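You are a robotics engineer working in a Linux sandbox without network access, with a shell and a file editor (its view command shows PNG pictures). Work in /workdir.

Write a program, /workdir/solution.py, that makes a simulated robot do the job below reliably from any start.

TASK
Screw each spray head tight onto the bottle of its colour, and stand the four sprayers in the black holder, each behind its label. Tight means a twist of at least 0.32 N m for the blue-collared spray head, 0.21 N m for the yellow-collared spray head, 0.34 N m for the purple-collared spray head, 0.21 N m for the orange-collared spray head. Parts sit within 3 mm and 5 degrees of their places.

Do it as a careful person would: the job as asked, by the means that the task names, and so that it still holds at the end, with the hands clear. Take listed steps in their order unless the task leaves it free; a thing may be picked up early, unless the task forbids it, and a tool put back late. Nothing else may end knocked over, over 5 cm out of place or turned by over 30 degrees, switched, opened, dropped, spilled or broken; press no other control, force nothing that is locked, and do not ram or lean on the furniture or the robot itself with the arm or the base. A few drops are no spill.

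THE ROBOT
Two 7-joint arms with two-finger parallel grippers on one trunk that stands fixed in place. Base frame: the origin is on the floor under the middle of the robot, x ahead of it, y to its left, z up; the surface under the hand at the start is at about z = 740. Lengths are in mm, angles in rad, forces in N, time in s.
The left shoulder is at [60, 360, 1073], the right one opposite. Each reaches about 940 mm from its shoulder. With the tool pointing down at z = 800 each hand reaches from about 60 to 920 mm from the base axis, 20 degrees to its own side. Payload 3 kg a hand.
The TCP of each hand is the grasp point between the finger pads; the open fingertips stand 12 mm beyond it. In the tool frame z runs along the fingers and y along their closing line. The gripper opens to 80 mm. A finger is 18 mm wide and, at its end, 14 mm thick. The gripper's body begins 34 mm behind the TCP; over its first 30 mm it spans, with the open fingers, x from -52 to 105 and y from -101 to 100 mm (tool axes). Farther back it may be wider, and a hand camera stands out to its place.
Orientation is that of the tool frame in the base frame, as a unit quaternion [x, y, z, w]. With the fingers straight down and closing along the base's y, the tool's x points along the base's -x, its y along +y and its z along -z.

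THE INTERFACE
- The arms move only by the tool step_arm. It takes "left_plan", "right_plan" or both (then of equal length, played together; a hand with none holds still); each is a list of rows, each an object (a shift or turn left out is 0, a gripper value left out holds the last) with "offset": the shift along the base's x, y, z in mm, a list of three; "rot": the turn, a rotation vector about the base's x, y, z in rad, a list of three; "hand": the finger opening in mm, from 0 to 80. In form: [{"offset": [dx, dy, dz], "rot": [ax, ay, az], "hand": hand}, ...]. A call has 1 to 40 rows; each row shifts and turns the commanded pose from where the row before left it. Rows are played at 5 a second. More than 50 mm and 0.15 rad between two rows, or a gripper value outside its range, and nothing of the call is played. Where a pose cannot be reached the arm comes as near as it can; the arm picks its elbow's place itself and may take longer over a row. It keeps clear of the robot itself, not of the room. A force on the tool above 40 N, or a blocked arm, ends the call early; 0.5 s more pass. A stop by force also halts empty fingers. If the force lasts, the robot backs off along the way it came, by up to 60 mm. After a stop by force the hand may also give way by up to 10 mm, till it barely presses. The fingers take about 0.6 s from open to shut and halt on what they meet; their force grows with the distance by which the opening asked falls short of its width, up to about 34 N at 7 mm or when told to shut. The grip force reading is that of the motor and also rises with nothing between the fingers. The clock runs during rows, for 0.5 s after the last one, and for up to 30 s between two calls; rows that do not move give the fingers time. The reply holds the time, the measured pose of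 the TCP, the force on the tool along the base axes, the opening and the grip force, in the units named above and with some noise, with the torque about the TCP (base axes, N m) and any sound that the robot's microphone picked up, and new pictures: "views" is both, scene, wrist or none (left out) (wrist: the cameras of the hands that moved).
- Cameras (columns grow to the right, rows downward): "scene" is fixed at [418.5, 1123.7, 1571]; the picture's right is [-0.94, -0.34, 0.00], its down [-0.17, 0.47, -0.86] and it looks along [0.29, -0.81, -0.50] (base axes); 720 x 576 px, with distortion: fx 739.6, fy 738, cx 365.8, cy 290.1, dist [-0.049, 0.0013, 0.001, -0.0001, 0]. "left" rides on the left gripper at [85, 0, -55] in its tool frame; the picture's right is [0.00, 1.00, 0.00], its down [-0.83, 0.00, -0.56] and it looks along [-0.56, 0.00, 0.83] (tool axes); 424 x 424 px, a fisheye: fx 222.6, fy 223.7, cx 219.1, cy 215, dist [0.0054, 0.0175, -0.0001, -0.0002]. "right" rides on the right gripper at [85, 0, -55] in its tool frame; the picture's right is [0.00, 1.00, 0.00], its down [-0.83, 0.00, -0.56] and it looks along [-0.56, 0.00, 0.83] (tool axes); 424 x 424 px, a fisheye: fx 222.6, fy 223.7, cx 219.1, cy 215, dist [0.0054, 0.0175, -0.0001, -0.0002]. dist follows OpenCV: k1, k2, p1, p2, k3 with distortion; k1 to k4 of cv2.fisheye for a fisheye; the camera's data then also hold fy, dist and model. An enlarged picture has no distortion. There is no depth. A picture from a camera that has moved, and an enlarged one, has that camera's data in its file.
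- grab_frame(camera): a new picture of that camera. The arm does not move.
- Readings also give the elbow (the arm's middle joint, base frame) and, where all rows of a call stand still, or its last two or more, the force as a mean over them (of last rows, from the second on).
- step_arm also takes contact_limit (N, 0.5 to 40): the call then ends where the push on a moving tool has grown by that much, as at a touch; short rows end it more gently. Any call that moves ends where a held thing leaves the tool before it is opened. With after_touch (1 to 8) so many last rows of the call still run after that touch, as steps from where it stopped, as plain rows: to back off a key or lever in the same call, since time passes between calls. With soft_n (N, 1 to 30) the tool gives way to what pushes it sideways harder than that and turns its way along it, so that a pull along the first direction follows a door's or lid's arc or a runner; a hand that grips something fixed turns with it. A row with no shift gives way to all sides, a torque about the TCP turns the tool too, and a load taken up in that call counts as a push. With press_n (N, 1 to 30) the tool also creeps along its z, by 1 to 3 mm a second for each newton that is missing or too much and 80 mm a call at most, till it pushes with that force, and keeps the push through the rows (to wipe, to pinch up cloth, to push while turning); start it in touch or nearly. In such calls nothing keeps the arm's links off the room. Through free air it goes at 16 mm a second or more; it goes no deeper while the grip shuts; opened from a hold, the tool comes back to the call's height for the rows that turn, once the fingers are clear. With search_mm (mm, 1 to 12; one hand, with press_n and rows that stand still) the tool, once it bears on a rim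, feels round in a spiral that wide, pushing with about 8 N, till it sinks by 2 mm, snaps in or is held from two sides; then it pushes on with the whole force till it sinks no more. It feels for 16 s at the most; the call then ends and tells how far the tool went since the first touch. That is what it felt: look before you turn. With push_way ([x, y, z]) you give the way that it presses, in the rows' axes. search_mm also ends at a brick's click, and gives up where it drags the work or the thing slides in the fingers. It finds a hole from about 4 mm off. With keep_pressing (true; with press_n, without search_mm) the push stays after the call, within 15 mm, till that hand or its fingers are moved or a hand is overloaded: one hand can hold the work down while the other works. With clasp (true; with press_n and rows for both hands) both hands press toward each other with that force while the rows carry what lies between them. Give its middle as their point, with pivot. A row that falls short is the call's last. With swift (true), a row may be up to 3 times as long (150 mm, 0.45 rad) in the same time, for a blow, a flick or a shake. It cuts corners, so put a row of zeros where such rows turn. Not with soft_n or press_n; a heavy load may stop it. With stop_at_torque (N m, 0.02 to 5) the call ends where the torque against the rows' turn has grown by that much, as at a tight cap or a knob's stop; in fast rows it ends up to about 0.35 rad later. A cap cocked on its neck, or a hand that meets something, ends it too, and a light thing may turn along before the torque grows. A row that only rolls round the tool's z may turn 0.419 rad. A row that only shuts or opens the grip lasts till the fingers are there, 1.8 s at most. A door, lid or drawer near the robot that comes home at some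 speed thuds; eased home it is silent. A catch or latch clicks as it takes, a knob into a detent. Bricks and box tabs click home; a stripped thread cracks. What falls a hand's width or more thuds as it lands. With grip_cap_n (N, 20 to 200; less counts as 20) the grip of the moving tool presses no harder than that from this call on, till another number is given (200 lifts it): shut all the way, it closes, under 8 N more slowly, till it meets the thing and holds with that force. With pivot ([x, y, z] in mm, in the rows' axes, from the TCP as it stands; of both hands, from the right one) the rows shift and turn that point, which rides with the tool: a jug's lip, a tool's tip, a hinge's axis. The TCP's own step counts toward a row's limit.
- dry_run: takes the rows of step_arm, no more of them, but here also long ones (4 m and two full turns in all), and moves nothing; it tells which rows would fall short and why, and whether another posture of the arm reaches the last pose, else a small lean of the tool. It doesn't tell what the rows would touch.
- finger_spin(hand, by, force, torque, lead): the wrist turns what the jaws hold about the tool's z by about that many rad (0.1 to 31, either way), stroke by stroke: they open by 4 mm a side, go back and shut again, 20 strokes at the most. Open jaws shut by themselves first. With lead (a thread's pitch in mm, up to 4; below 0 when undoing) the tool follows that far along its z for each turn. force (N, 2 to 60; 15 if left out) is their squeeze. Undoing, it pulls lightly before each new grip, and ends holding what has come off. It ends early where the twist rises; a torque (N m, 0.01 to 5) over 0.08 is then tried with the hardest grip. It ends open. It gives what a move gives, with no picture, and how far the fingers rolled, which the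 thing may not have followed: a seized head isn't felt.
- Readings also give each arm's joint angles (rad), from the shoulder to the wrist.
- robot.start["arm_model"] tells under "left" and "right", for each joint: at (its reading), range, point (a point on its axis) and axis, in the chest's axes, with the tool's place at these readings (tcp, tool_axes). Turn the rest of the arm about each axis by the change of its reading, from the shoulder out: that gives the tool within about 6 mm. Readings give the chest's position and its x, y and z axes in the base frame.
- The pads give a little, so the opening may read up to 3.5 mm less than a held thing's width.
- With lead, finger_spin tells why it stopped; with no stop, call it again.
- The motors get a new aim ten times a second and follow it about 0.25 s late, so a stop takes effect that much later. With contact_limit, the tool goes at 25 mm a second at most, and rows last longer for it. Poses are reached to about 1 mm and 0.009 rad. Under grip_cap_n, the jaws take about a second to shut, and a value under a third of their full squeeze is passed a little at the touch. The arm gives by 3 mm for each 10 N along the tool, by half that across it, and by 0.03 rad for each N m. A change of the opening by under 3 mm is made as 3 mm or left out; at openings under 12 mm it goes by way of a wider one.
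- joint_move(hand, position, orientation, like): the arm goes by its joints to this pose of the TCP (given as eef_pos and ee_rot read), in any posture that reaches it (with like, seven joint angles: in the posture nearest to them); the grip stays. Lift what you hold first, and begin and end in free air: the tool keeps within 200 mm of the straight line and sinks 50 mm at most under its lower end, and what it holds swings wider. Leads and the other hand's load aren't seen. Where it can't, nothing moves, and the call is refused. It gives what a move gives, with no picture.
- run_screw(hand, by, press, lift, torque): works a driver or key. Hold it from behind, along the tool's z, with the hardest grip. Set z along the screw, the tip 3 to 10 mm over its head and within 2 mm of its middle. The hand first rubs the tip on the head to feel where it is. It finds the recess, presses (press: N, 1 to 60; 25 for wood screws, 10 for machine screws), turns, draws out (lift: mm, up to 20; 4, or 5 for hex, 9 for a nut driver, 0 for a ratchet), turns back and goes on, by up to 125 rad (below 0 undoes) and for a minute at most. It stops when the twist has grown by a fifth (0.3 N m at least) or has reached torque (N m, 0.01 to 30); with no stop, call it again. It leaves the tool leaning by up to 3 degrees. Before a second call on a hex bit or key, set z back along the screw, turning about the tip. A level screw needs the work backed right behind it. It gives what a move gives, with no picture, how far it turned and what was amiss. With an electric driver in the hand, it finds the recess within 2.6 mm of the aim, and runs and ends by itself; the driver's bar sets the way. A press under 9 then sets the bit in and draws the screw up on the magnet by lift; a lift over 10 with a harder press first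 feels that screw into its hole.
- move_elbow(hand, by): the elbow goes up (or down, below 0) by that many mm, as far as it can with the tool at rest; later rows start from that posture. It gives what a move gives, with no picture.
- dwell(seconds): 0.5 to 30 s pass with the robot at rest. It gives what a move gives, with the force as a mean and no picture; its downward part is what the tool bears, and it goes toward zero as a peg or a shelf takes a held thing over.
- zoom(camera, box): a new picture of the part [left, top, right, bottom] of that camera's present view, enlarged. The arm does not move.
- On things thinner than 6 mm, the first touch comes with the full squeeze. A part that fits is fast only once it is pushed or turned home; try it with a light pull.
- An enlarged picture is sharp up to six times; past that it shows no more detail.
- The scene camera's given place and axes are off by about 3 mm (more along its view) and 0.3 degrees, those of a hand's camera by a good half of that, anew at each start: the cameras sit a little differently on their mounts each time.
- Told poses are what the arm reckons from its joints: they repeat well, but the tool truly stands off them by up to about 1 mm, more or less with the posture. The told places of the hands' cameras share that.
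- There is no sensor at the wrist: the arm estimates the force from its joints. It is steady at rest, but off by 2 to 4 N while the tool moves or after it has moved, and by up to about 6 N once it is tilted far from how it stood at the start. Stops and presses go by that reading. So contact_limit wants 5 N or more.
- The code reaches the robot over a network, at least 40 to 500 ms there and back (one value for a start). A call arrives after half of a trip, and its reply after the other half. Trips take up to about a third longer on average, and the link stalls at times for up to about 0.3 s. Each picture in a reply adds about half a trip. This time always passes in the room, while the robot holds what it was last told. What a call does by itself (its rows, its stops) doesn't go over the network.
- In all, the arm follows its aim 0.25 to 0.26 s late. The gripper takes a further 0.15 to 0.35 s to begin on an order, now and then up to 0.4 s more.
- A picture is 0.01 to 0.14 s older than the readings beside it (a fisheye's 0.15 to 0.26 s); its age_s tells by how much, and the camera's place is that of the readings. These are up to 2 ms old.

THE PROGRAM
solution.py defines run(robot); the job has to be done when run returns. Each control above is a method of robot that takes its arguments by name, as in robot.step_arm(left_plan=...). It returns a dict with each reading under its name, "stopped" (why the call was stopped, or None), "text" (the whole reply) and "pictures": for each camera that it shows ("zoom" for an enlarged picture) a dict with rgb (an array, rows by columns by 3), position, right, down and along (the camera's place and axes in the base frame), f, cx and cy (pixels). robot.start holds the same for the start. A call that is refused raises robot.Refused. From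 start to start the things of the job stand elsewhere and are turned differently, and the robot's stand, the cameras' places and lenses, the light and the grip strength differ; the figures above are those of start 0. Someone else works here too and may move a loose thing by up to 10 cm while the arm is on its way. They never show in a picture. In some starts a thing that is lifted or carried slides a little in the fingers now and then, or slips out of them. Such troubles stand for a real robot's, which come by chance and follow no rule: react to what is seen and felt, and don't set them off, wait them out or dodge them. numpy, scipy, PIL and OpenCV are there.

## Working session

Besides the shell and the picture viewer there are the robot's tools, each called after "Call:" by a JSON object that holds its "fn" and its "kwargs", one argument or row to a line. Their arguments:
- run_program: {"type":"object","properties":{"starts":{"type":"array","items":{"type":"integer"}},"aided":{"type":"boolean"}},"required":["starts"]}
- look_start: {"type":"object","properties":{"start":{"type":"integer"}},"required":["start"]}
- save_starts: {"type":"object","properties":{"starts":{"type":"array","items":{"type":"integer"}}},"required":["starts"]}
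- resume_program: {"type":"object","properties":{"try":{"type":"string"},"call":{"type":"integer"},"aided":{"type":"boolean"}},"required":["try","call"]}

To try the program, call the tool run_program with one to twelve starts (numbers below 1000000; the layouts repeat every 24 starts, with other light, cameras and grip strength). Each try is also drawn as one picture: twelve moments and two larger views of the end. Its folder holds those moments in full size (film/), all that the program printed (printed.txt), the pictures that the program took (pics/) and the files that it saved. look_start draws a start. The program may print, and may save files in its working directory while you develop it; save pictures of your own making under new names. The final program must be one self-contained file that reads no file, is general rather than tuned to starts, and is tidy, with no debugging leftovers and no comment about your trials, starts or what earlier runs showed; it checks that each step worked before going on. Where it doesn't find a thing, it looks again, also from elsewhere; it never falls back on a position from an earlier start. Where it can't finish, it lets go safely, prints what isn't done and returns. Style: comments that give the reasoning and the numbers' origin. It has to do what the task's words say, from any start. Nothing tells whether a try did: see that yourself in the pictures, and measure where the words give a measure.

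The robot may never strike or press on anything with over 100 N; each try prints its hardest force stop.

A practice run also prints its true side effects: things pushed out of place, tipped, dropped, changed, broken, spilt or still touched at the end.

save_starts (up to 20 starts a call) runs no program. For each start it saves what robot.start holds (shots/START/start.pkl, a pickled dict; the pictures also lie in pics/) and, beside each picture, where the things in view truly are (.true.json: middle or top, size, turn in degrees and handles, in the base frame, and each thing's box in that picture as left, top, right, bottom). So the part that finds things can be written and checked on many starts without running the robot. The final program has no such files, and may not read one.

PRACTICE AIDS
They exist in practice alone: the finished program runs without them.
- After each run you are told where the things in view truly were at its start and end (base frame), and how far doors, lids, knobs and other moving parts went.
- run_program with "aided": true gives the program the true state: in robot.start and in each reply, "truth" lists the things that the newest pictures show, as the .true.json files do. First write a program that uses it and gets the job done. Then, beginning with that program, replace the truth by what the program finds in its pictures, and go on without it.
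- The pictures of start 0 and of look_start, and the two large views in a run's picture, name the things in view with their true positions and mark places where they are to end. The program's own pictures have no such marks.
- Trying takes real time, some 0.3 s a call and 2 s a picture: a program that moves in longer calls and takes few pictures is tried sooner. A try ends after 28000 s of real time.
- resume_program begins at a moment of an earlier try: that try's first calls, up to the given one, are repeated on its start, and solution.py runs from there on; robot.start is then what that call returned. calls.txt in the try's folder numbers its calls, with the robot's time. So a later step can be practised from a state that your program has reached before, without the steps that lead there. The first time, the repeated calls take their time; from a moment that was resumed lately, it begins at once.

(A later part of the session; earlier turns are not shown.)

```bash
cd /workdir && cat src/40_planning.py src/50_cell.py
```

```text
# ---------------------------------------------------------------------------------------------
# Reaching and keeping clear
# ---------------------------------------------------------------------------------------------

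class Kinematics:
    """One arm, from the robot's own model of it. Works on whole stacks of poses at once."""

    def __init__(self, start, hand):
        model = start["arm_model"][hand]
        chest, self.tool = np.eye(4), np.eye(4)
        chest[:3] = np.c_[np.transpose(start["chest axes"]), start["chest position"]]
        self.tool[:3] = np.c_[np.transpose(model["tool_axes"]), model["tcp"]]
        self.tool = chest @ self.tool
        self.points = apply(chest, model["point"])
        self.axes = np.array(model["axis"]) @ chest[:3, :3].T
        self.at = np.array(model["at"])
        self.low, self.high = np.array(model["range"]).T
        self.low[3] = 0.55  # the elbow's offset makes the arm straight at 0.47 rad already

    def forward(self, joints):
        """The tool's poses, and a point on each joint's axis and its direction."""
        pose = np.tile(np.eye(4), (len(joints), 1, 1))
        points, axes = np.empty((2, len(joints), 7, 3))
        for i, (point, axis) in enumerate(zip(self.points, self.axes)):
            points[:, i], axes[:, i] = pose[:, :3, :3] @ point + place(pose), pose[:, :3, :3] @ axis
            swing = Rotation.from_rotvec(np.outer(joints[:, i] - self.at[i], axis)).as_matrix()
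            pose[:, :3, :3] = pose[:, :3, :3] @ swing
            pose[:, :3, 3] = points[:, i] - pose[:, :3, :3] @ point
        return pose @ self.tool, points, axes

    def solve(self, poses):
        """Elbow-up joint angles, and their slack (rad) to the nearest limit; -1 if out of reach."""
        poses = np.reshape(poses, (-1, 4, 4))
        joints = np.tile([0, 0.2, 0, 1.9, 0, 1.0, 0], (len(poses), 1))
        wrist = place(poses) - 200 * poses[:, :3, 2] - self.points[0]
        joints[:, 0] = np.arctan2(wrist[:, 1], wrist[:, 0])
        rest = Rotation.from_matrix((inverse(self.forward(joints)[0]) @ poses)[:, :3, :3]).as_quat()
        joints[:, 6] = 2 * np.arctan2(rest[:, 2], rest[:, 3])
        scale = np.array([1 / 300] * 3 + [1] * 3)  # 300 mm weigh as much as one radian
        for step in range(30):
            now, points, axes = self.forward(joints)
            error = difference(now, poses) * scale
            transposed = np.concatenate([np.cross(axes, place(now)[:, None] - points), axes], 2) * scale
            jacobian = np.swapaxes(transposed, 1, 2)
            # The spare joint is spent on staying away from the limits, with the elbow up.
            wish = 0.4 * (np.exp(3 * (self.low - joints)) - np.exp(3 * (joints - self.high)))
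            wish[:, 2] -= 0.1 * joints[:, 2]
            wish[:, 6] = 0
            wish = wish[..., None] * (step < 24)
            change = (wish + transposed @ np.linalg.solve(jacobian @ transposed + 2e-3 * np.eye(6),
                                                          error[..., None] - jacobian @ wish))[..., 0]
            joints += change / np.maximum(1, abs(change).max(1, keepdims=True) / 0.4)
            joints[:, :6] = np.clip(joints, self.low, self.high)[:, :6]
        middle = (self.low[6] + self.high[6]) / 2
        joints[:, 6] = middle + wrap(joints[:, 6] - middle)
        slack = np.minimum(joints - self.low, self.high - joints).min(1)
        return joints, np.where(length(error) < 0.01, slack, -1.0)

    def forearm(self, joints):
        """The middles of balls of FOREARM_RADIUS that cover the forearm and the wrist's hinge."""
        _, points, axes = self.forward(np.atleast_2d(joints))
        elbow, wrist = points[:, 3], points[:, 4]
        return np.vstack([wrist + share * (elbow - wrist) for share in np.linspace(0, 1, 8)]
                         + [wrist + side * 55 * axes[:, 5] for side in (-1, 1)])


FOREARM_RADIUS = 55.0
AMPLE = 40.0  # gaps beyond this many mm are not worked out


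class Obstacles:
    """Things as they stand now, ready for measuring gaps."""

    def __init__(self, things):
        self.entries = []
        for thing in things:
            corners = apply(thing.pose, list(itertools.product(*zip(*thing.bounds()))))
            self.entries.append((corners.min(0), corners.max(0), inverse(thing.pose), thing.parts))

    def gap(self, points, radius=0.0):
        """The least gap between the things and balls round these points."""
        nearest = AMPLE + radius
        if not len(points):
            return AMPLE
        columns = np.ascontiguousarray(points.T)
        least, most = columns.min(1), columns.max(1)
        for low, high, back, parts in self.entries:
            reach = max(nearest, 0)
            if (least > high + reach).any() or (most < low - reach).any():
                continue
            local = back[:3, :3] @ within(columns, low - reach, high + reach) + back[:3, 3:]
            for part in parts if local.size else ():
                near = within(local, part.low - max(nearest, 0), part.high + max(nearest, 0))
                if near.size:
                    nearest = min(nearest, part.distance(near.T).min())
        return nearest - radius


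def within(columns, low, high):
    return columns[:, ((columns > low[:, None]) & (columns < high[:, None])).all(0)]


@lru_cache
def hand_skin(opening):
    return np.vstack([part.skin(4) for part in finger_parts(opening)]
                     + [part.skin(6) for part in HAND_PARTS])


class Leg:
    """The ways from one pose of a hand to another, turning one way round.

    A state is the tool's place, how much of the turn is done, and a further turn for wriggling
    out of a corner. All are in mm: turns count by how far they swing a point LEVER mm out.
    """

    LEVER = 150.0

    def __init__(self, start, goal, long_way, clouds, obstacles):
        self.start, self.clouds, self.obstacles = start, clouds, obstacles
        quaternion = Rotation.from_rotvec(difference(start, goal)[3:]).as_quat()
        self.yaw = wrap(2 * np.arctan2(quaternion[2], quaternion[3]))
        self.tilt = difference(start, turn(z=-self.yaw) @ goal)[3:]
        self.yaw -= long_way * np.copysign(2 * np.pi, self.yaw)
        self.swing = self.LEVER * (abs(self.yaw) + length(self.tilt)) + 1e-6
        self.ends = np.array([[*place(start), 0, 0, 0, 0], [*place(goal), self.swing, 0, 0, 0]])
        self.end_gaps = np.array([self.gaps(end) for end in self.ends])

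    def pose(self, state):
        share = state[3] / self.swing
        extra, yaw, tilt = motion([[0, 0, 0, *state[4:] / self.LEVER], [0, 0, 0, 0, 0, share * self.yaw],
                                   [0, 0, 0, *share * self.tilt]])
        pose = extra @ yaw @ tilt @ self.start
        pose[:3, 3] = state[:3]
        return pose

    def gaps(self, state):
        pose = self.pose(state)
        return np.array([self.obstacles.gap(apply(pose, cloud)) for cloud in self.clouds])

    def advance(self, state, target, margin):
        """The farthest free state on the straight way from state to target."""
        while length(target - state) > 1e-6:
            step = min(1, max(3, 0.8 * margin) / length(target - state))
            ahead = state + step * (target - state)
            # The ends are as tight as they are; the full margin is asked for only away from them.
            away = np.maximum(length(self.ends - ahead) - 10, 0)[:, None]
            if (self.gaps(ahead) < np.minimum(margin, (self.end_gaps - 1 + 0.15 * away).min(0))).any():
                return state
            state = ahead
        return target

    def free(self, states, margin):
        return all(self.advance(a, b, margin) is b for a, b in zip(states, states[1:]))

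    def over(self, rise):
        """Up, across at this much over the higher end, and down."""
        raised = self.ends.copy()
        raised[:, 2] = self.ends[:, 2].max() + rise
        return [self.ends[0], raised[0], raised[1], self.ends[1]]

    def detour(self, first, last, spread, margin, rounds):
        """States from first to last round the obstacles, by two random trees; None if none found."""
        trees = [[[first]], [[last]]]  # each node is kept as the whole path that leads to it
        for i in range(rounds):
            growing, waiting = trees[::-1] if i % 4 == 3 else trees
            path = growing[int(len(growing) * RANDOM.random() ** 0.5)]
            stride = spread * RANDOM.normal(size=7) * (RANDOM.random(7) < 0.6)
            reached = self.advance(path[-1], path[-1] + stride, margin)
            if reached is path[-1]:
                continue
            growing.append(path + [reached])
            other = min(waiting, key=lambda branch: length(branch[-1] - reached))
            if self.free([reached, other[-1]], margin):
                states = growing[-1] + other[::-1]
                return self.shortened(states if growing is trees[0] else states[::-1], margin)
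        return None

    def shortened(self, states, margin):
        if len(states) < 3:
            return states
        jump = next(i for i in range(len(states) - 1, 0, -1)
                    if i == 1 or self.free([states[0], states[i]], margin))
        return states[:1] + self.shortened(states[jump:], margin)

    def stretches(self, states):
        """For each straight stretch, poses along it that are near enough to be joined by lines."""
        return [[self.pose(state) for state in np.linspace(a, b, int(length(b - a) / 60) + 2)[1:]]
                for a, b in zip(states, states[1:]) if length(b - a) > 0.01]

    def ways(self, keep_low):
        """Free ways, each as its stretches and its margin in mm, the roomiest first."""
        if keep_low:
            # A bottle that is let slip from low down stays on its foot.
            for rise in (0, 35):
                start, first, last, goal = self.over(rise)
                if self.free([start, first], 4) and self.free([last, goal], 4):
                    states = ([first, last] if self.free([first, last], 10) else
                              self.detour(first, last, np.array([90, 90, 0, 50, 0, 0, 0]), 10, 60))
                    if states:
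                        yield self.stretches([start] + states + [goal]), 10
        for margin in (25, 12, 4):
            for states in [self.over(0), list(self.ends)] + [self.over(rise) for rise in (50, 120, 220)]:
                if self.free(states, margin):
                    yield self.stretches(states), margin

    def wriggles(self):
        """Ways out of a corner, for where no plain way is free."""
        for _ in range(3):
            states = self.detour(*self.ends, np.array([40, 40, 40, 0, 40, 40, 60]), 4, 1000)
            if states:
                yield self.stretches(states), 4


# ---------------------------------------------------------------------------------------------
# The robot's hands
# ---------------------------------------------------------------------------------------------

ROW_TURN = 0.145  # rad; a row may turn 0.15
TOUCH = 7.0  # N; the force reading wanders by up to 4 N while the tool moves


class Hands:
    """Moves and readings. A hand's load is the thing that it holds and the tool's pose on it."""

    def __init__(self, robot):
        self.robot, self.state = robot, robot.start
        self.arms = {hand: Kinematics(robot.start, hand) for hand in HANDS}
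        self.loads = {}

    def pose(self, hand):
        pose = shift(*self.state[f"{hand}_eef_pos"])
        pose[:3, :3] = Rotation.from_quat(self.state[f"{hand}_ee_rot"]).as_matrix()
        return pose

    def opening(self, hand):
        return self.state[f"{hand}_grip_width"]

    def joints(self, hand):
        return np.array(self.state[f"{hand}_joint angles"])

    def body(self, hand):
        return Thing(hand, finger_parts(round(self.opening(hand))) + HAND_PARTS, self.pose(hand))

    def load(self, hand):
        return self.loads[hand][0] if hand in self.loads else None

    def attach(self, hand, thing):
        """From now on the thing, where it is believed to be, moves with the hand."""
        self.loads[hand] = thing, inverse(thing.pose) @ self.pose(hand)

    def holding_at(self, hand, pose):
        """The tool's pose that brings its load to this pose."""
        return pose @ self.loads[hand][1]

    def rows(self, hand, poses):
        poses = np.array([self.pose(hand), *poses])
        return [{"offset": twist[:3].tolist(), "rot": twist[3:].tolist()}
                for twist in difference(poses[:-1], poses[1:])]

    def play(self, hand, rows, **options):
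        """Play rows; returns why they were stopped, or None."""
        for first in range(0, len(rows), 40):
            self.state = self.robot.step_arm(**{f"{hand}_plan": rows[first:first + 40]}, **options)
            if self.state["stopped"]:
                break
        for holder, (thing, hold) in list(self.loads.items()):
            thing.pose = self.pose(holder) @ inverse(hold)
            if self.opening(holder) < 1.0:  # even a tube keeps the jaws 2 mm apart
                del self.loads[holder]
                raise Trouble(f"the {thing.name} slipped out of the {holder} hand")
        return self.state["stopped"]

    def follow(self, hand, stretches, step, **options):
        """Go through the poses at step mm a row, pausing after each stretch to keep its corner."""
        poses = [self.pose(hand)]
        for stretch in stretches:
            for pose in stretch:
                poses += list(line(poses[-1], pose, step, min(ROW_TURN, step / Leg.LEVER)))
            poses += poses[-1:] * 2
        return self.play(hand, self.rows(hand, poses[1:]), **options)

    def move(self, hand, goal, step=20, within=1.5, **options):
        """Go straight to a pose, and make up for what the arm falls short."""
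        for _ in range(3):
            miss = difference(self.pose(hand), goal)
            if length(miss[:3]) < within and length(miss[3:]) < within / 100:
                return
            stopped = self.follow(hand, [[goal]], step, **options)
            if stopped:
                raise Trouble(stopped)
        if length(place(self.pose(hand)) - place(goal)) > 3 + within:
            raise Trouble(f"the {hand} hand does not get to its place")

    def lower(self, hand, depth):
        """Go down gently by depth at most; returns whether something was touched."""
        return bool(self.play(hand, [{"offset": [0, 0, -1.5]}] * int(depth / 1.5), contact_limit=5))

    def grip(self, hand, opening):
        """Work the jaws; the still rows cover the gripper's delay."""
        self.play(hand, [{"hand": float(opening)}, {}, {}])

    def in_reach(self, hand, poses):
        """Whether the robot says that it can go through these poses."""
        poses = poses[::-(len(poses) // 40 + 1)][::-1]
        try:
            reply = self.robot.dry_run(**{f"{hand}_plan": self.rows(hand, poses)})
        except self.robot.Refused:
            return False
        return "fall short" not in reply["text"]


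# ---------------------------------------------------------------------------------------------
# The work cell: where things are, and getting about among them
# ---------------------------------------------------------------------------------------------

# Standard deviations (mm, rad) of what is known of a pose before a look.
FLAT = [30, 30, 0.3, 1e-3, 1e-3, 0.2]  # standing on a level surface
LOOSE = [20, 20, 20, 0.3, 0.3, 0.3]
HANGING = [20, 20, 1, 0.03, 0.03, 0.3]
HELD = [4, 1, 4, 0.05, 0.15, 0.05]  # in the tool frame, where the pads fix y
MATCHED = 0.65  # a thing in its true pose matches about 0.9 of its outline, in a false one 0.4


def gaze(eye, target):
    """The tool's pose that puts its camera at eye, aimed at target, with the fingers below."""
    x, y, z = np.subtract(target, eye)
    # The camera sits at (85, 0, -55) in the tool frame and is turned 34 degrees to the fingers.
    tilt = np.arctan2(np.hypot(x, y), -z) / DEG - 34
    return shift(*eye) @ turn(z=np.arctan2(y, x)) @ tilted(tilt) @ shift(-85, 0, 55)


class Cell:
    def __init__(self, robot):
        self.robot, self.hands = robot, Hands(robot)
        self.holder, self.rack = Thing("holder", holder_parts()), Thing("rack", rack_parts())
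        self.room = Thing("room", room_parts())
        self.labels = None
        self.loose = []
        self.white = {camera: np.ones(3) for camera in (*HANDS, "scene")}
        self.corrections = {hand: np.zeros(3) for hand in HANDS}
        self.start_poses = {hand: self.hands.pose(hand) for hand in HANDS}

    def known(self, *but):
        return [thing for thing in (self.holder, self.rack, *self.loose)
                if thing.pose is not None and thing not in but]

    def in_sight(self):
        return self.known() + [self.hands.body(hand) for hand in HANDS]

    def cup(self, colour):
        return self.holder.pose @ shift(y=CUP_YS[self.labels.index(colour)], z=CUP_FLOOR)

    # Pictures

    def view(self, camera, picture):
        if camera == "scene":  # its 3 mm and 0.3 degrees come to 8 mm at the table
            return View(picture, self.white[camera], camera, camera, 8.0)
        tool = self.hands.pose(camera)
        return View(picture, self.white[camera], camera, (camera, *np.round(place(tool))), 0.8,
                    tool[:3, :3] @ self.corrections[camera])

    def overview(self, cameras=(*HANDS, "scene")):
        return [self.view(camera, self.robot.grab_frame(camera=camera)["pictures"][camera])
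                for camera in cameras]

    def close_ups(self, cameras, point, radius):
        """Enlarged views of a ball, from those of the cameras that have it in their picture."""
        views = []
        for camera in cameras:
            # A hand's camera sees the point now as it saw this other one at the start.
            lens = View(self.robot.start["pictures"][camera], 1, camera, camera, 0)
            seen = point if camera == "scene" else apply(
                self.start_poses[camera] @ inverse(self.hands.pose(camera)), point)
            pixel = lens.project(seen)[0]
            if lens.contains(pixel, 15):
                half = np.clip(radius * lens.focal[0] / length(seen - lens.eye), lens.size[0] / 12, 140)
                pixel = np.clip(pixel, half, lens.size - half)
                box = [int(edge) for edge in (*pixel - half, *pixel + half)]
                views.append(self.view(camera, self.robot.zoom(camera=camera, box=box)["pictures"]["zoom"]))
        return views

    def balance(self):
        """Take the white of each camera from the bench, the palest thing in front of the robot."""
        spots = [(x, y, TABLE) for x in range(480, 860, 10) for y in range(-260, 100, 10)]
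        for view in self.overview():
            pixels = view.project(spots)
            colours = sample(view.rgb, pixels[view.contains(pixels)][None])[0]
            pale = colours.min(1) >= np.percentile(colours.min(1), 60)
            self.white[view.camera] = self.white[view.camera] * np.median(colours[pale], 0)

    def calibrate(self, hand):
        """Find how the camera sits on its mount from where it sees the open fingers' pads."""
        tool = self.hands.pose(hand)
        pads = Thing("pads", PAD_PARTS, tool)
        views = [view for y in (-45, 45) for view in self.close_ups([hand], apply(tool, (0, y, 3)), 24)]
        for view in views:
            view.doubt = 1e-3
        if fit({pads: (tool, [5, 5, 5, 1e-4, 1e-4, 1e-4])}, views, [], 5)[pads] < MATCHED:
            return False
        self.corrections[hand] = self.corrections[hand] - place(inverse(tool) @ pads.pose)
        return True

    # Finding things

    def doubt(self, thing):
        """What is known of a thing's pose before a look; an upright bottle is set level for it."""
        for hand in HANDS:
            if self.hands.load(hand) is thing:
                return self.hands.pose(hand), HELD
        if thing is self.holder:
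            return thing.pose, [30, 30, 0.3, 1e-3, 1e-3, 0.01]
        x, y, z = place(thing.pose)
        if isinstance(thing, Head):
            if upright(thing) and abs(z - TABLE - RING_FLOOR) < 10:
                thing.pose = shift(x, y, TABLE + RING_FLOOR) @ turn(z=heading(thing.pose))
                return thing.pose, HANGING
        elif lean(thing.pose) < 7 * DEG and abs(z - TABLE) < 10:
            in_cup = (abs(apply(inverse(self.holder.pose), (x, y, z))[:2]) < (50, 200)).all()
            thing.pose = shift(x, y, TABLE + in_cup * CUP_FLOOR) @ turn(z=heading(thing.pose))
            return thing.pose, FLAT
        return thing.pose, LOOSE

    def match(self, things, views, reach=10.0):
        """Fit things to the views; returns the worst share of matched outline among them."""
        doubts = {thing: self.doubt(thing) for thing in things}
        return min(fit(doubts, views, self.in_sight(), reach).values()) if views else 0.0

    def best_match(self, thing, guesses, views):
        """Leave the thing in the best pose that the guesses lead to; returns how well it matches."""
        best = (0.0, None)
        for guess in guesses:
            thing.pose = guess
            fit({thing: (guess, LOOSE)}, views, self.in_sight(), 20)
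            best = max(best, (self.match([thing], views), thing.pose), key=lambda result: result[0])
        share, thing.pose = best
        return share

    def confirm(self, thing, views):
        """Whether a thing still is where it was; its pose, known from close by, is kept if so."""
        pose = thing.pose
        middle, radius = thing.ball()
        for closer in (False, True):
            views = self.close_ups((*HANDS, "scene"), middle, radius + 20) if closer else views
            if self.match([thing], views, 8) > MATCHED:
                if length(thing.ball()[0] - middle) < 4:
                    thing.pose = pose
                return True
            thing.pose = pose
        return False

    def find(self, thing, views):
        """Search the bench and its borders for a thing; its pose is None if it does not show."""
        low, high = apply(self.holder.pose, BENCH + [(-40, -110, 0), (-22, 90, 0)])[:, :2]
        guesses = search(thing, thing.rests, views, self.known(thing), low, high)
        if not isinstance(thing, Head) and self.best_match(thing, guesses, views) > 0.8:
            return True
        tried = []
        for guess in guesses:
            thing.pose = guess
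            middle, radius = thing.ball()
            if any(length(middle - other) < 40 for other in tried):
                continue
            tried.append(middle)
            close = self.close_ups((*HANDS, "scene"), middle, radius + 45)
            corners = np.clip(middle[:2] + [[-radius - 70], [radius + 70]], low, high)
            nearby = search(thing, thing.rests, close, self.known(thing), *corners) if close else []
            if self.best_match(thing, nearby, close) > MATCHED:
                return True
        thing.pose = None
        return False

    def find_holder(self, views):
        self.holder.pose = search_holder(views)
        fit({self.holder: (self.holder.pose, FLAT)}, views, self.in_sight(), 20)
        self.labels = read_labels(self.holder.pose, views)
        self.holder.parts = holder_parts(self.labels or ())
        self.room.pose = self.holder.pose = self.holder.pose if self.labels else None

    def find_rack(self):
        """The white rack hardly shows on the white bench, but the heads that hang in it do."""
        spots = np.array([place(thing.pose) for thing in self.known()
                          if isinstance(thing, Head) and upright(thing)])
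        if not len(spots):
            return
        spots = spots[np.argsort(spots[:, 0])]
        along = spots[-1] - spots[0] if len(spots) > 1 else self.holder.pose[:3, 0]
        rings = np.round(length(spots - spots[0]) / RING_PITCH)
        middle = shift(*spots.mean(0)[:2], TABLE) @ turn(z=np.arctan2(along[1], along[0]))
        # With an end ring empty, the edges tell which end that is.
        options = [middle @ shift(-RING_XS[0] - RING_PITCH * (first + rings.mean()))
                   for first in range(max(1, len(RING_XS) - int(rings[-1])))]
        views = self.close_ups((*HANDS, "scene"), spots.mean(0) - (0, 0, 60), 200) if options[1:] else []
        self.rack.pose = None
        self.rack.pose = max(options, key=lambda pose: edge_strength(
            Thing("rack", self.rack.parts, pose), views, self.in_sight()))

    # Getting about

    def obstacles(self, *but, hand=None):
        """All that is known, but for some things; with hand given, the other hand as well."""
        things = self.known(*but) + ([self.room] if self.room.pose is not None else [])
        return Obstacles(things + ([self.hands.body(OTHER[hand])] if hand else []))

    def routes(self, hand, start, roll, goal, clouds, obstacles, keep_low=False):
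        """Ways from start, where the wrist has this roll, to goal that the whole arm can go."""
        arm = self.hands.arms[hand]

        def workable(stretches):
            joints, slack = arm.solve(sum(stretches, []))
            # A jump of the wrist's roll means that the way leads across its stop.
            return (slack.min() > 0 and abs(np.diff(joints[:, 6], prepend=roll)).max() < 2.5
                    and obstacles.gap(arm.forearm(joints), FOREARM_RADIUS) > 0)

        def roll_jump(leg):
            joints, _ = arm.solve([start] + sum(leg.stretches(leg.ends), []))
            return abs(np.diff(joints[:, 6], prepend=roll)).max()

        legs = [Leg(start, goal, long_way, clouds, obstacles) for long_way in (False, True)]
        legs = [leg for leg in legs if roll_jump(leg) < 2.5]
        ways = itertools.chain(*[leg.ways(keep_low) for leg in legs], *[leg.wriggles() for leg in legs[:1]])
        return (way for way in ways if workable(way[0]))

    def travel(self, hand, goal):
        """Take a hand and its load to a pose, clear of everything."""
        hands, load = self.hands, self.hands.load(hand)
        start = hands.pose(hand)
        if length(difference(start, goal) * [1, 1, 1, 100, 100, 100]) < 5:
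            return
        clouds = [hand_skin(round(hands.opening(hand)))]
        if load:
            clouds.append(apply(inverse(start) @ load.pose, load.skin()))
        keep_low = isinstance(load, (Bottle, Sprayer)) and upright(load)
        for stretches, margin in self.routes(hand, start, hands.joints(hand)[6], goal, clouds,
                                             self.obstacles(load, hand=hand), keep_low):
            if hands.in_reach(hand, sum(stretches, [])):
                stopped = hands.follow(hand, stretches, min(2 * margin, 30 if load else 45))
                if stopped:
                    raise Trouble(stopped)
                hands.move(hand, goal, within=3)
                return
        raise Trouble(f"the {hand} hand finds no way to {place(goal).round()}")

    def stand_by(self, hand, *spots):
        """Park a hand on its own side of where the other will work, watching that place."""
        spots = np.array(spots)
        target = np.r_[spots.mean(0)[:2], TABLE + 120]
        side = 1 if hand == "left" else -1
        # 380 mm leave room for both wrists; and a hand stays on its own side of the robot.
        y = side * max((side * spots[:, 1]).max() + 380, 150)
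        self.travel(hand, gaze((min(target[0], 500), y, TABLE + 430), target))
```

```bash
cd /workdir && cat src/60_job.py
```

```text
# ---------------------------------------------------------------------------------------------
# Picking up and setting down
# ---------------------------------------------------------------------------------------------

STANDOFF = 60.0  # mm back from a grasp: clear of the thing, and with all of it in the picture
HOVER = 12.0  # mm over the table at which things are carried
OVER_CUPS = 45.0  # mm; the holder is 34 high


class Handler:
    def __init__(self, cell):
        self.cell, self.hands = cell, cell.hands

    def room_for(self, pose, opening, obstacles):
        """The least gap of an open hand on its way in to a pose."""
        return min(obstacles.gap(apply(pose @ shift(z=-back), hand_skin(opening)))
                   for back in (0, 15, 35, STANDOFF))

    def choose(self, thing, grasps, goals, hands=HANDS, rise=OVER_CUPS, start=None):
        """The easiest (hand, grasp, goal) for taking a thing to one of the goals, or None."""
        start = thing.pose if start is None else start
        obstacles = self.cell.obstacles(thing)
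        itself = Obstacles([Thing(thing.name, thing.parts, np.eye(4))])
        rooms = [self.room_for(start @ grasp.pose, grasp.opening, obstacles)
                 if (start @ grasp.pose)[2, 2] < 0.2 else 0 for grasp in grasps]
        usable = [(grasp, room) for grasp, room in zip(grasps, rooms)
                  if room > 2.5 and self.room_for(grasp.pose, grasp.opening, itself) > 0.5]
        if not usable or not goals:
            return None
        poses = np.array([start, *goals])[:, None] @ np.array([grasp.pose for grasp, _ in usable])
        options = []
        for hand in hands:
            joints, slack = self.hands.arms[hand].solve(
                [poses, poses @ shift(z=-STANDOFF), shift(z=rise) @ poses])
            joints = joints.reshape(3, *poses.shape[:2], 7)[0]
            slack = slack.reshape(3, *poses.shape[:2]).min(0)
            for k, g in np.argwhere(np.minimum(slack[0], slack[1:]) > 0.12) + (1, 0):
                # Slack counts up to 0.6 rad and room up to 15 mm; much twisting counts against.
                merit = (min(slack[0, g], slack[k, g], 0.6) + min(usable[g][1], 15) / 40
                         - usable[g][0].penalty - 0.02 * abs(joints[k, g] - joints[0, g]).sum())
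                options.append((merit, hand, k, g, joints[[0, k], g]))
        for _, hand, k, g, joints in sorted(options, key=lambda option: -option[0]):
            grasp, room = usable[g]
            if (obstacles.gap(self.hands.arms[hand].forearm(joints), FOREARM_RADIUS) > 5
                    and self.room_for(poses[k, g], grasp.opening, obstacles) > min(room - 1, 8)):
                return hand, grasp, goals[k - 1]
        return None

    def measure(self, hand, things, ball=None, cameras=None):
        """Look closely at things, and put their poses right as this hand reckons them."""
        middle, radius = ball or things[0].ball()
        before = [thing.pose for thing in things]
        views = []
        # If the usual cameras do not do, the others join in.
        cameras = cameras or HANDS
        for group in (cameras, [camera for camera in (*HANDS, "scene") if camera not in cameras]):
            views += self.cell.close_ups(group, middle, radius + 15)
            for view in views:
                # Each arm stands up to 1 mm off its told pose; the working one is the reference.
                view.doubt = {hand: 0.3, OTHER[hand]: 2.0}.get(view.camera, view.doubt)
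            if self.cell.match(things, views, 15) > MATCHED:
                if self.hands.load(hand) in things:
                    self.hands.attach(hand, self.hands.load(hand))
                return
            for thing, pose in zip(things, before):
                thing.pose = pose
        raise Trouble(f"the {' or the '.join(thing.name for thing in things)} is not where it was")

    def close_in(self, hand, thing, grasp):
        """Go to a thing, look whether it is still there, and shut the jaws on it."""
        hands = self.hands
        if abs(hands.opening(hand) - grasp.opening) > 2:
            hands.grip(hand, grasp.opening)
        self.cell.travel(hand, thing.pose @ grasp.pose @ shift(z=-STANDOFF))
        self.measure(hand, [thing], cameras=[hand, "scene"] if isinstance(thing, Head) else [hand])
        hands.move(hand, thing.pose @ grasp.pose @ shift(z=-35))
        hands.move(hand, thing.pose @ grasp.pose, step=5, within=0.7, contact_limit=TOUCH)
        hands.grip(hand, 0)
        # The pads give, so that the opening reads up to 3.5 mm short.
        if not grasp.width - 4.5 < hands.opening(hand) < grasp.width + 3 or hands.opening(hand) < 1:
            raise Trouble(f"the {hand} hand missed the {thing.name}")

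    def take(self, hand, thing, grasp):
        self.close_in(hand, thing, grasp)
        self.hands.attach(hand, thing)

    def lift(self, hand, height):
        self.hands.move(hand, shift(z=height) @ self.hands.pose(hand), step=12, within=2)

    def release(self, hand, opening):
        """Open the jaws and draw the hand back."""
        away = self.hands.pose(hand) @ shift(z=-STANDOFF)
        self.hands.loads.pop(hand, None)
        self.hands.grip(hand, opening)
        self.hands.move(hand, away, within=5)

    def set_down(self, hand, goal, opening):
        """Carry a hand's load to a pose on the table and leave it there."""
        hands, thing = self.hands, self.hands.load(hand)
        self.cell.travel(hand, hands.holding_at(hand, shift(z=HOVER) @ goal))
        self.measure(hand, [thing], cameras=[hand])
        hands.move(hand, hands.holding_at(hand, shift(z=5) @ goal), step=5)
        hands.lower(hand, 12)
        self.release(hand, opening)
        self.measure(hand, [thing], cameras=[hand])

    def transfer(self, thing, hand, grasp, goal):
        self.cell.stand_by(OTHER[hand], place(thing.pose), place(goal))
        self.take(hand, thing, grasp)
        if not isinstance(thing, Head):  # a head may have to be wriggled out from under the rack
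            self.lift(hand, HOVER if upright(thing) else 120)
        self.set_down(hand, goal, grasp.opening)


# ---------------------------------------------------------------------------------------------
# The job
# ---------------------------------------------------------------------------------------------

# Places for the two cameras and what they aim at, in the holder's frame. The first pair covers
# the bench; the others look in behind whatever hides something from it.
LOOKOUTS = [{"left": ((-240, 250, 430), (-30, 160, 0)), "right": ((-240, -220, 430), (-50, -250, 60))},
            {"left": ((-130, 330, 400), (-100, 80, 0)), "right": ((-150, -420, 420), (-80, -200, 0))},
            {"left": ((-380, 120, 380), (-80, 40, 0)), "right": ((-380, -330, 380), (-80, -200, 0))}]
WAIST = 95.0  # height at which the left hand holds a bottle: 58 mm wide, and below the trigger
PRESS = 20.0  # N; pressed down so hard, a bottle stands still against the thread's friction
CENTRED = 1.5  # mm; half of what the task allows


class Job:
    def __init__(self, robot):
        self.cell = Cell(robot)
        self.hands, self.handler = self.cell.hands, Handler(self.cell)
        self.bottles = {colour: Bottle(colour) for colour in COLOURS}
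        self.heads = {colour: Head(colour) for colour in COLOURS}
        self.sprayers = {}
        self.cell.loose += [*self.bottles.values(), *self.heads.values()]
        self.uncalibrated = set(HANDS)

    # Looking over the bench

    def find_holder(self):
        cell = self.cell
        for x, y in ((None, None), (480, -60), (420, -250), (560, 60)):
            for hand, side in (("left", 270), ("right", -270)) if x else ():
                cell.travel(hand, shift(x, y + side, TABLE + 390) @ DOWN)
            cell.balance()
            cell.find_holder(cell.overview())
            if cell.labels:
                return
        raise Trouble("the holder and its labels are not to be seen")

    def survey(self):
        """Confirm where the loose things are, and search for those that are not there."""
        cell = self.cell
        if not cell.labels:
            self.find_holder()
        missing = [thing for thing in cell.loose if thing not in map(self.hands.load, HANDS)]
        for lookout in LOOKOUTS:
            for hand in sorted(HANDS, key=lambda hand: place(self.hands.pose(hand))[2]):
                cell.travel(hand, gaze(*apply(cell.holder.pose, lookout[hand])))
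                if hand in self.uncalibrated and self.hands.opening(hand) > 79.5 and cell.calibrate(hand):
                    self.uncalibrated.remove(hand)
            views = cell.overview()
            for thing in missing:
                if thing.pose is not None and not cell.confirm(thing, views):
                    thing.pose = None
            missing = [thing for thing in missing if thing.pose is None and not cell.find(thing, views)]
            if not missing:
                break
        if cell.rack.pose is None:
            cell.find_rack()

    # A place to work

    def waist_grasp(self, thing, pose):
        """How the left hand can hold a bottle that stands at this pose, or None."""
        foot = shift(*place(pose))
        if self.hands.arms["right"].solve([foot @ shift(z=z) @ DOWN for z in (180, 340)])[1].min() < 0.2:
            return None
        # The nozzle sweeps a circle of 65 mm.
        if Obstacles(self.cell.known(thing, *map(self.hands.load, HANDS))).gap(
                apply(foot, [(0, 0, z) for z in (30, 90, 150)]), 65) < 10:
            return None
        # From the left and 22 degrees down, which keeps the camera below the hand off the table.
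        grasps = [Grasp(inverse(pose) @ foot @ shift(z=WAIST) @ turn(z=side * DEG) @ tilted(68)
                        @ shift(z=-1), 59, 80, abs(side + 100) / 300) for side in range(-140, -69, 10)]
        choice = self.handler.choose(thing, grasps, [pose], ["left"], start=pose)
        return choice and choice[1]

    def free_spots(self):
        """Spots on the bench in front of the holder, those between the two arms first."""
        spots = itertools.product((-210, -170, -240), range(-210, 211, 30))
        return [apply(self.cell.holder.pose, (x, y, 0))
                for x, y in sorted(spots, key=lambda spot: abs(spot[0] + 210) + abs(spot[1] + 90))]

    def plan_standing(self, thing):
        """How to stand a bottle where both hands can work on it: () if it does, None if no way."""
        if upright(thing) and place(thing.pose)[2] < TABLE + 2 and self.waist_grasp(thing, thing.pose):
            return ()
        for spot in self.free_spots():
            foot = shift(*spot[:2], TABLE)
            if self.waist_grasp(thing, foot @ turn(z=-90 * DEG)):
                goals = [foot @ turn(z=angle * DEG) for angle in range(0, 360, 30)]
                return self.handler.choose(thing, thing.grasps(), goals)
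        return None

    def stand_for_work(self, thing):
        plan = self.plan_standing(thing)
        if plan is None:
            raise Trouble(f"the {thing.name} cannot be brought to a place for work")
        if plan:
            self.handler.transfer(thing, *plan)

    # Putting a head on

    def seats(self, bottle):
        """The poses, all round, of a head that has dropped onto this bottle."""
        return [shift(*place(bottle.pose)) @ shift(z=bottle.height - SLIPPED_ON) @ turn(z=angle * DEG)
                for angle in range(0, 360, 15)]

    def plan_freeing(self, head):
        """How to lay a head that lies in a corner out in the open, or None."""
        grasps = flank_grasps((0, 0, 6), 33.5, 46, range(-45, 46, 15), (-20, 0, 20))
        grasps += flank_grasps((55, 0, 51.5), 15, 26, range(-45, 46, 15), (0,), closing=0)
        for z in (-25, -55, -85):
            grasps += flank_grasps((0, 0, z), 3.5, 22, range(-60, 61, 20), (-25, 0, 25))
        rest = min(Head.rests[1:], key=lambda pose: abs(pose[2, 1] - head.pose[2, 1]))
        others, skin = Obstacles(self.cell.known(head)), head.skin()
        goals = (shift(*spot[:2]) @ turn(z=angle * DEG) @ rest
                 for spot in self.free_spots() for angle in range(0, 360, 45))
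        goals = (goal for goal in goals if others.gap(apply(goal, skin)) > 35
                 and others.gap(place(goal)[None] + (0, 0, 80), 100) > 5)
        return self.handler.choose(head, grasps, list(itertools.islice(goals, 24)))

    def fetch(self, head, bottle):
        """Get a head into a hand in such a way that it can be put on the bottle."""
        handler = self.handler
        if upright(head):
            plan = handler.choose(head, shroud_grasps(0, (0, 12), ROLLS[:1]), self.seats(bottle),
                                  ["right"], rise=135)
        else:
            grasps = flank_grasps((0, 0, 6), 33.5, 46, (-30, -15, 0, 15, 30), (-15, 0, 15))
            plan = handler.choose(head, grasps, self.seats(bottle), rise=150)
            freeing = None if plan else self.plan_freeing(head)
            if freeing:
                handler.transfer(head, *freeing)
                plan = handler.choose(head, grasps, self.seats(bottle), rise=150)
        if not plan:
            raise Trouble(f"the {head.name} cannot be got hold of")
        hand, grasp, _ = plan
        self.cell.stand_by(OTHER[hand], place(head.pose), place(bottle.pose))
        handler.take(hand, head, grasp)
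        if upright(head):
            handler.lift(hand, 135)  # the tube is 116 long, and the ring 11 deep

    def mount(self, colour):
        """Feed a head's tube into its bottle and drop its collar over the neck."""
        hands, handler, cell = self.hands, self.handler, self.cell
        head, bottle = self.heads[colour], self.bottles[colour]
        if head not in map(hands.load, HANDS):
            self.fetch(head, bottle)
        hand = next(hand for hand in HANDS if hands.load(hand) is head)
        seats = self.seats(bottle)
        from_above = hands.loads[hand][1][2, 2] < -0.9
        if from_above:  # with the nozzle ahead, the other hand's camera sees the head from its flank
            seats = seats[:3]
        obstacles = cell.obstacles(head)
        tools = np.array([hands.holding_at(hand, seat) for seat in seats])
        slack = hands.arms[hand].solve([tools, shift(z=150) @ tools])[1].reshape(2, -1).min(0)
        room = np.array([handler.room_for(tool, 46, obstacles) for tool in tools])
        facing = turn(z=heading(seats[(np.minimum(slack, 0.7) + np.minimum(room, 4) / 4).argmax()]))

        def over_mouth(height, x=0.0, y=0.0):
            mouth = shift(*place(bottle.pose)) @ shift(z=bottle.height)
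            return hands.holding_at(hand, mouth @ facing @ shift(x, y, height))

        bend, _, tip = -np.array(TUBE[-1])
        cell.stand_by(OTHER[hand], place(bottle.pose))
        cell.travel(hand, over_mouth(tip + 25, bend))
        handler.measure(hand, [head, bottle], (apply(bottle.pose, (0, 0, 200)), 140))
        hands.move(hand, over_mouth(tip + 8, bend), within=1)
        hands.move(hand, over_mouth(tip - 25, bend), step=5, contact_limit=TOUCH)
        hands.move(hand, over_mouth(8), step=5, contact_limit=TOUCH)
        # The collar has 1 to 1.5 mm of play; should it land on the rim, try round the spot.
        for x, y in ((0, 0), (0, 0), (1.5, 0), (-1.5, 0), (0, 1.5), (0, -1.5)):
            handler.measure(hand, [head, bottle], (apply(bottle.pose, (0, 0, 140)), 65))
            hands.move(hand, over_mouth(4, x, y), step=5, within=0.5)
            hands.lower(hand, 18)
            if place(head.pose)[2] < TABLE + bottle.height - SLIPPED_ON / 2:
                break
            hands.move(hand, over_mouth(8), step=5)
        else:
            raise Trouble(f"the {head.name} does not go onto the neck")
        sprayer = self.sprayers[colour] = Sprayer(colour, shift(*place(bottle.pose)) @ facing)
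        cell.loose = [sprayer] + [thing for thing in cell.loose if thing not in (head, bottle)]
        hands.attach(hand, sprayer)
        if hand != "right" or hands.pose(hand)[2, 2] > -0.995:
            handler.release(hand, 46)

    # Screwing

    def roll_left(self):
        """How far the right wrist can still turn clockwise, with 0.2 rad to spare."""
        return self.hands.arms["right"].high[6] - self.hands.joints("right")[6] - 0.2

    def regrip(self, sprayer):
        """Take hold of the head the way round that leaves the wrist the longest stroke."""
        if self.hands.load("right"):
            self.handler.release("right", 40)
        grasps = shroud_grasps(sprayer.collar)
        joints, slack = self.hands.arms["right"].solve([sprayer.pose @ grasp.pose for grasp in grasps])
        self.handler.take("right", sprayer, grasps[np.where(slack > 0.15, joints[:, 6], 9).argmin()])

    def turning_rows(self, sprayer, angle):
        """Rows that turn the right hand clockwise about the bottle's axis."""
        axis, tool = apply(sprayer.pose, (0, 0, sprayer.collar)), self.hands.pose("right")
        angles = np.linspace(0, angle, int(angle / ROW_TURN) + 2)[1:]
        return self.hands.rows("right", [turn_about(axis, -part) @ tool for part in angles])

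    def run_down(self, sprayer, angle):
        """Turn the head by this much, pressing the bottle onto the table to keep it still."""
        turned = 0.0
        while angle - turned > 0.02:
            if not self.hands.load("right") or self.roll_left() < min(1.0, angle - turned):
                self.regrip(sprayer)
            stroke = min(self.roll_left(), angle - turned)
            standing = sprayer.pose @ turn(z=-stroke)
            # The still rows let the push build up before the turn begins.
            stopped = self.hands.play("right", [{}] * 4 + self.turning_rows(sprayer, stroke), press_n=PRESS)
            if stopped:
                raise Trouble(stopped)
            turned += stroke
            sprayer.seat(min(SEATED, sprayer.height - sprayer.collar
                             + (SEATED - SLIPPED_ON) * stroke / (2 * np.pi)))
            sprayer.pose = standing
            self.handler.release("right", 40)

    def twist(self):
        """The twist between the hands in N m, but for an offset; each arm's estimate is rough."""
        state = self.hands.state
        return (state["right_ft_torque"][2] - state["left_ft_torque"][2]) / 2

    def tighten(self, sprayer, limit):
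        """With both hands holding, turn in small steps until the twist is ample; False if never."""
        hands = self.hands
        slack_twist, width = self.twist(), hands.opening("right")
        for _ in range(int(limit / (3 * DEG))):
            stopped = hands.play("right", self.turning_rows(sprayer, 3 * DEG) + [{}, {}])
            if stopped:
                raise Trouble(stopped)
            # The readings wander by 0.15 N m. The flat head also prises the jaws open once the
            # twist exceeds their squeeze times the pads' width, which is about 0.55 N m.
            twist = self.twist() - slack_twist
            if twist > TIGHT[sprayer.colour] + 0.15 and hands.opening("right") > width + 0.8 or twist > 1:
                return True
        return False

    def screw(self, sprayer):
        """Run the head down and tighten it.

        The trigger would strike a hand that held the bottle all the way round, so the left hand
        holds on only while the nozzle points away from it.
        """
        cell, handler = self.cell, self.handler
        least = 400 * DEG if sprayer.height - sprayer.collar < SEATED else 0.0
        for _ in range(4):
            waist = self.waist_grasp(sprayer, shift(*place(sprayer.pose)) @ turn(z=-90 * DEG))
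            if not waist:
                raise Trouble(f"the left hand has no room at the {sprayer.name}")
            approach = turn(z=-90 * DEG) @ waist.pose
            away = np.arctan2(approach[1, 2], approach[0, 2])
            cell.stand_by("left", place(sprayer.pose))
            self.run_down(sprayer, least + (heading(sprayer.pose) - least - away - 60 * DEG) % (2 * np.pi))
            self.regrip(sprayer)
            handler.close_in("left", sprayer, waist._replace(pose=turn(z=-heading(sprayer.pose)) @ approach))
            sprayer.tight = self.tighten(sprayer, min(120 * DEG, self.roll_left()))
            handler.release("right", 40)
            handler.release("left", 80)
            if sprayer.tight:
                return
            least = 0.0
        raise Trouble(f"the head of the {sprayer.name} does not come tight")

    # Into the holder

    def off_centre(self, sprayer):
        """How far a sprayer's foot is from the middle of its cup's floor; inf if it leans."""
        if sprayer.pose is None or lean(sprayer.pose) > 3 * DEG:
            return np.inf
        return length(place(sprayer.pose) - place(self.cell.cup(sprayer.colour)))

    def shelve(self, sprayer):
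        """Stand a sprayer in its cup, and set it again until it stands in the middle."""
        hands, handler, cell = self.hands, self.handler, self.cell
        for _ in range(3):
            cup = cell.cup(sprayer.colour)
            inside = self.off_centre(sprayer) < 10
            angles = [heading(sprayer.pose) - heading(cup)] if inside else np.arange(0, 360, 15) * DEG
            plan = handler.choose(sprayer, sprayer.grasps(), [cup @ turn(z=angle) for angle in angles])
            if not plan:
                raise Trouble(f"no hand can take the {sprayer.name} to its cup")
            hand, grasp, goal = plan
            facing = inverse(cup) @ goal

            def over_floor(height):
                return hands.holding_at(hand, cell.cup(sprayer.colour) @ facing @ shift(z=height))

            def measure():
                handler.measure(hand, [sprayer, cell.holder], (apply(sprayer.pose, (0, 0, 70)), 115))

            cell.stand_by(OTHER[hand], place(sprayer.pose), place(cup))
            handler.take(hand, sprayer, grasp)
            if not inside:
                handler.lift(hand, OVER_CUPS if upright(sprayer) else 170)
                cell.travel(hand, over_floor(OVER_CUPS))
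                measure()
                hands.move(hand, over_floor(OVER_CUPS - 10), step=10, within=1)
            hands.move(hand, over_floor(5), step=5, contact_limit=TOUCH)
            measure()
            hands.move(hand, over_floor(3), step=5, within=0.5)
            hands.lower(hand, 10)
            handler.release(hand, grasp.opening)
            measure()
            if self.off_centre(sprayer) < CENTRED:
                return
        raise Trouble(f"the {sprayer.name} does not stand in the middle of its cup")

    # The whole

    def make(self, colour):
        """Take one colour on from wherever it has got to."""
        if colour not in self.sprayers:
            self.stand_for_work(self.bottles[colour])
            self.mount(colour)
        elif not self.sprayers[colour].tight:
            self.stand_for_work(self.sprayers[colour])
        if not self.sprayers[colour].tight:
            self.screw(self.sprayers[colour])
        self.shelve(self.sprayers[colour])

    def next_colour(self, left, failures):
        """Work in hand first, then the nearest bottle, of those colours that can be begun."""
        def rank(colour):
            if self.heads[colour] in map(self.hands.load, HANDS):
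                return -1, 0
            if colour in self.sprayers:
                return failures[colour] // 3, 0
            return failures[colour] // 3, length(place(self.bottles[colour].pose) - self.free_spots()[0])

        def found(colour):
            things = [self.sprayers[colour]] if colour in self.sprayers else [self.bottles[colour],
                                                                            self.heads[colour]]
            return all(thing.pose is not None for thing in things)

        def possible(colour):
            head = self.heads[colour]
            return (colour in self.sprayers or head in map(self.hands.load, HANDS)
                    or self.plan_standing(self.bottles[colour]) is not None
                    and (upright(head) or self.plan_freeing(head)))

        return next(filter(possible, sorted(filter(found, left), key=rank)), None)

    def back_off(self):
        """After a mishap: free the hands and get them clear, without dropping anything."""
        hands, handler = self.hands, self.handler
        for hand in HANDS[::-1]:
            load = hands.load(hand)
            if isinstance(load, Head):
                if upright(load) and place(load.pose)[2] < TABLE + 280:
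                    handler.lift(hand, TABLE + 285 - place(load.pose)[2])
            elif load and place(load.pose)[2] > TABLE + 10:
                others = Obstacles(self.cell.known(load))
                spot = min((spot for spot in self.free_spots() if others.gap(spot[None] + (0, 0, 40), 60) > 5),
                           key=lambda spot: length(spot - place(load.pose)))
                handler.set_down(hand, shift(*spot) @ turn(z=heading(load.pose)), hands.opening(hand) + 20)
            elif place(hands.pose(hand))[2] < TABLE + 220:
                handler.release(hand, min(80, hands.opening(hand) + 16))

    def run(self):
        left, failures = list(COLOURS), dict.fromkeys(COLOURS, 0)
        unsure = True
        for _ in range(20):
            colour = None
            try:
                if unsure or not left:
                    self.back_off()
                    self.survey()
                    left = [colour for colour in COLOURS
                            if colour in left or self.off_centre(self.sprayers[colour]) > 8]
                colour = self.next_colour(left, failures)
                if not colour:
                    break
                self.make(colour)
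                left.remove(colour)
                unsure = False
            except Trouble as trouble:
                print(f"Looking again: {trouble}")
                failures[colour] = failures.get(colour, 0) + 1
                unsure = True
        for colour in left:
            print(f"Not done: the {colour} sprayer")


def run(robot):
    Job(robot).run()
```

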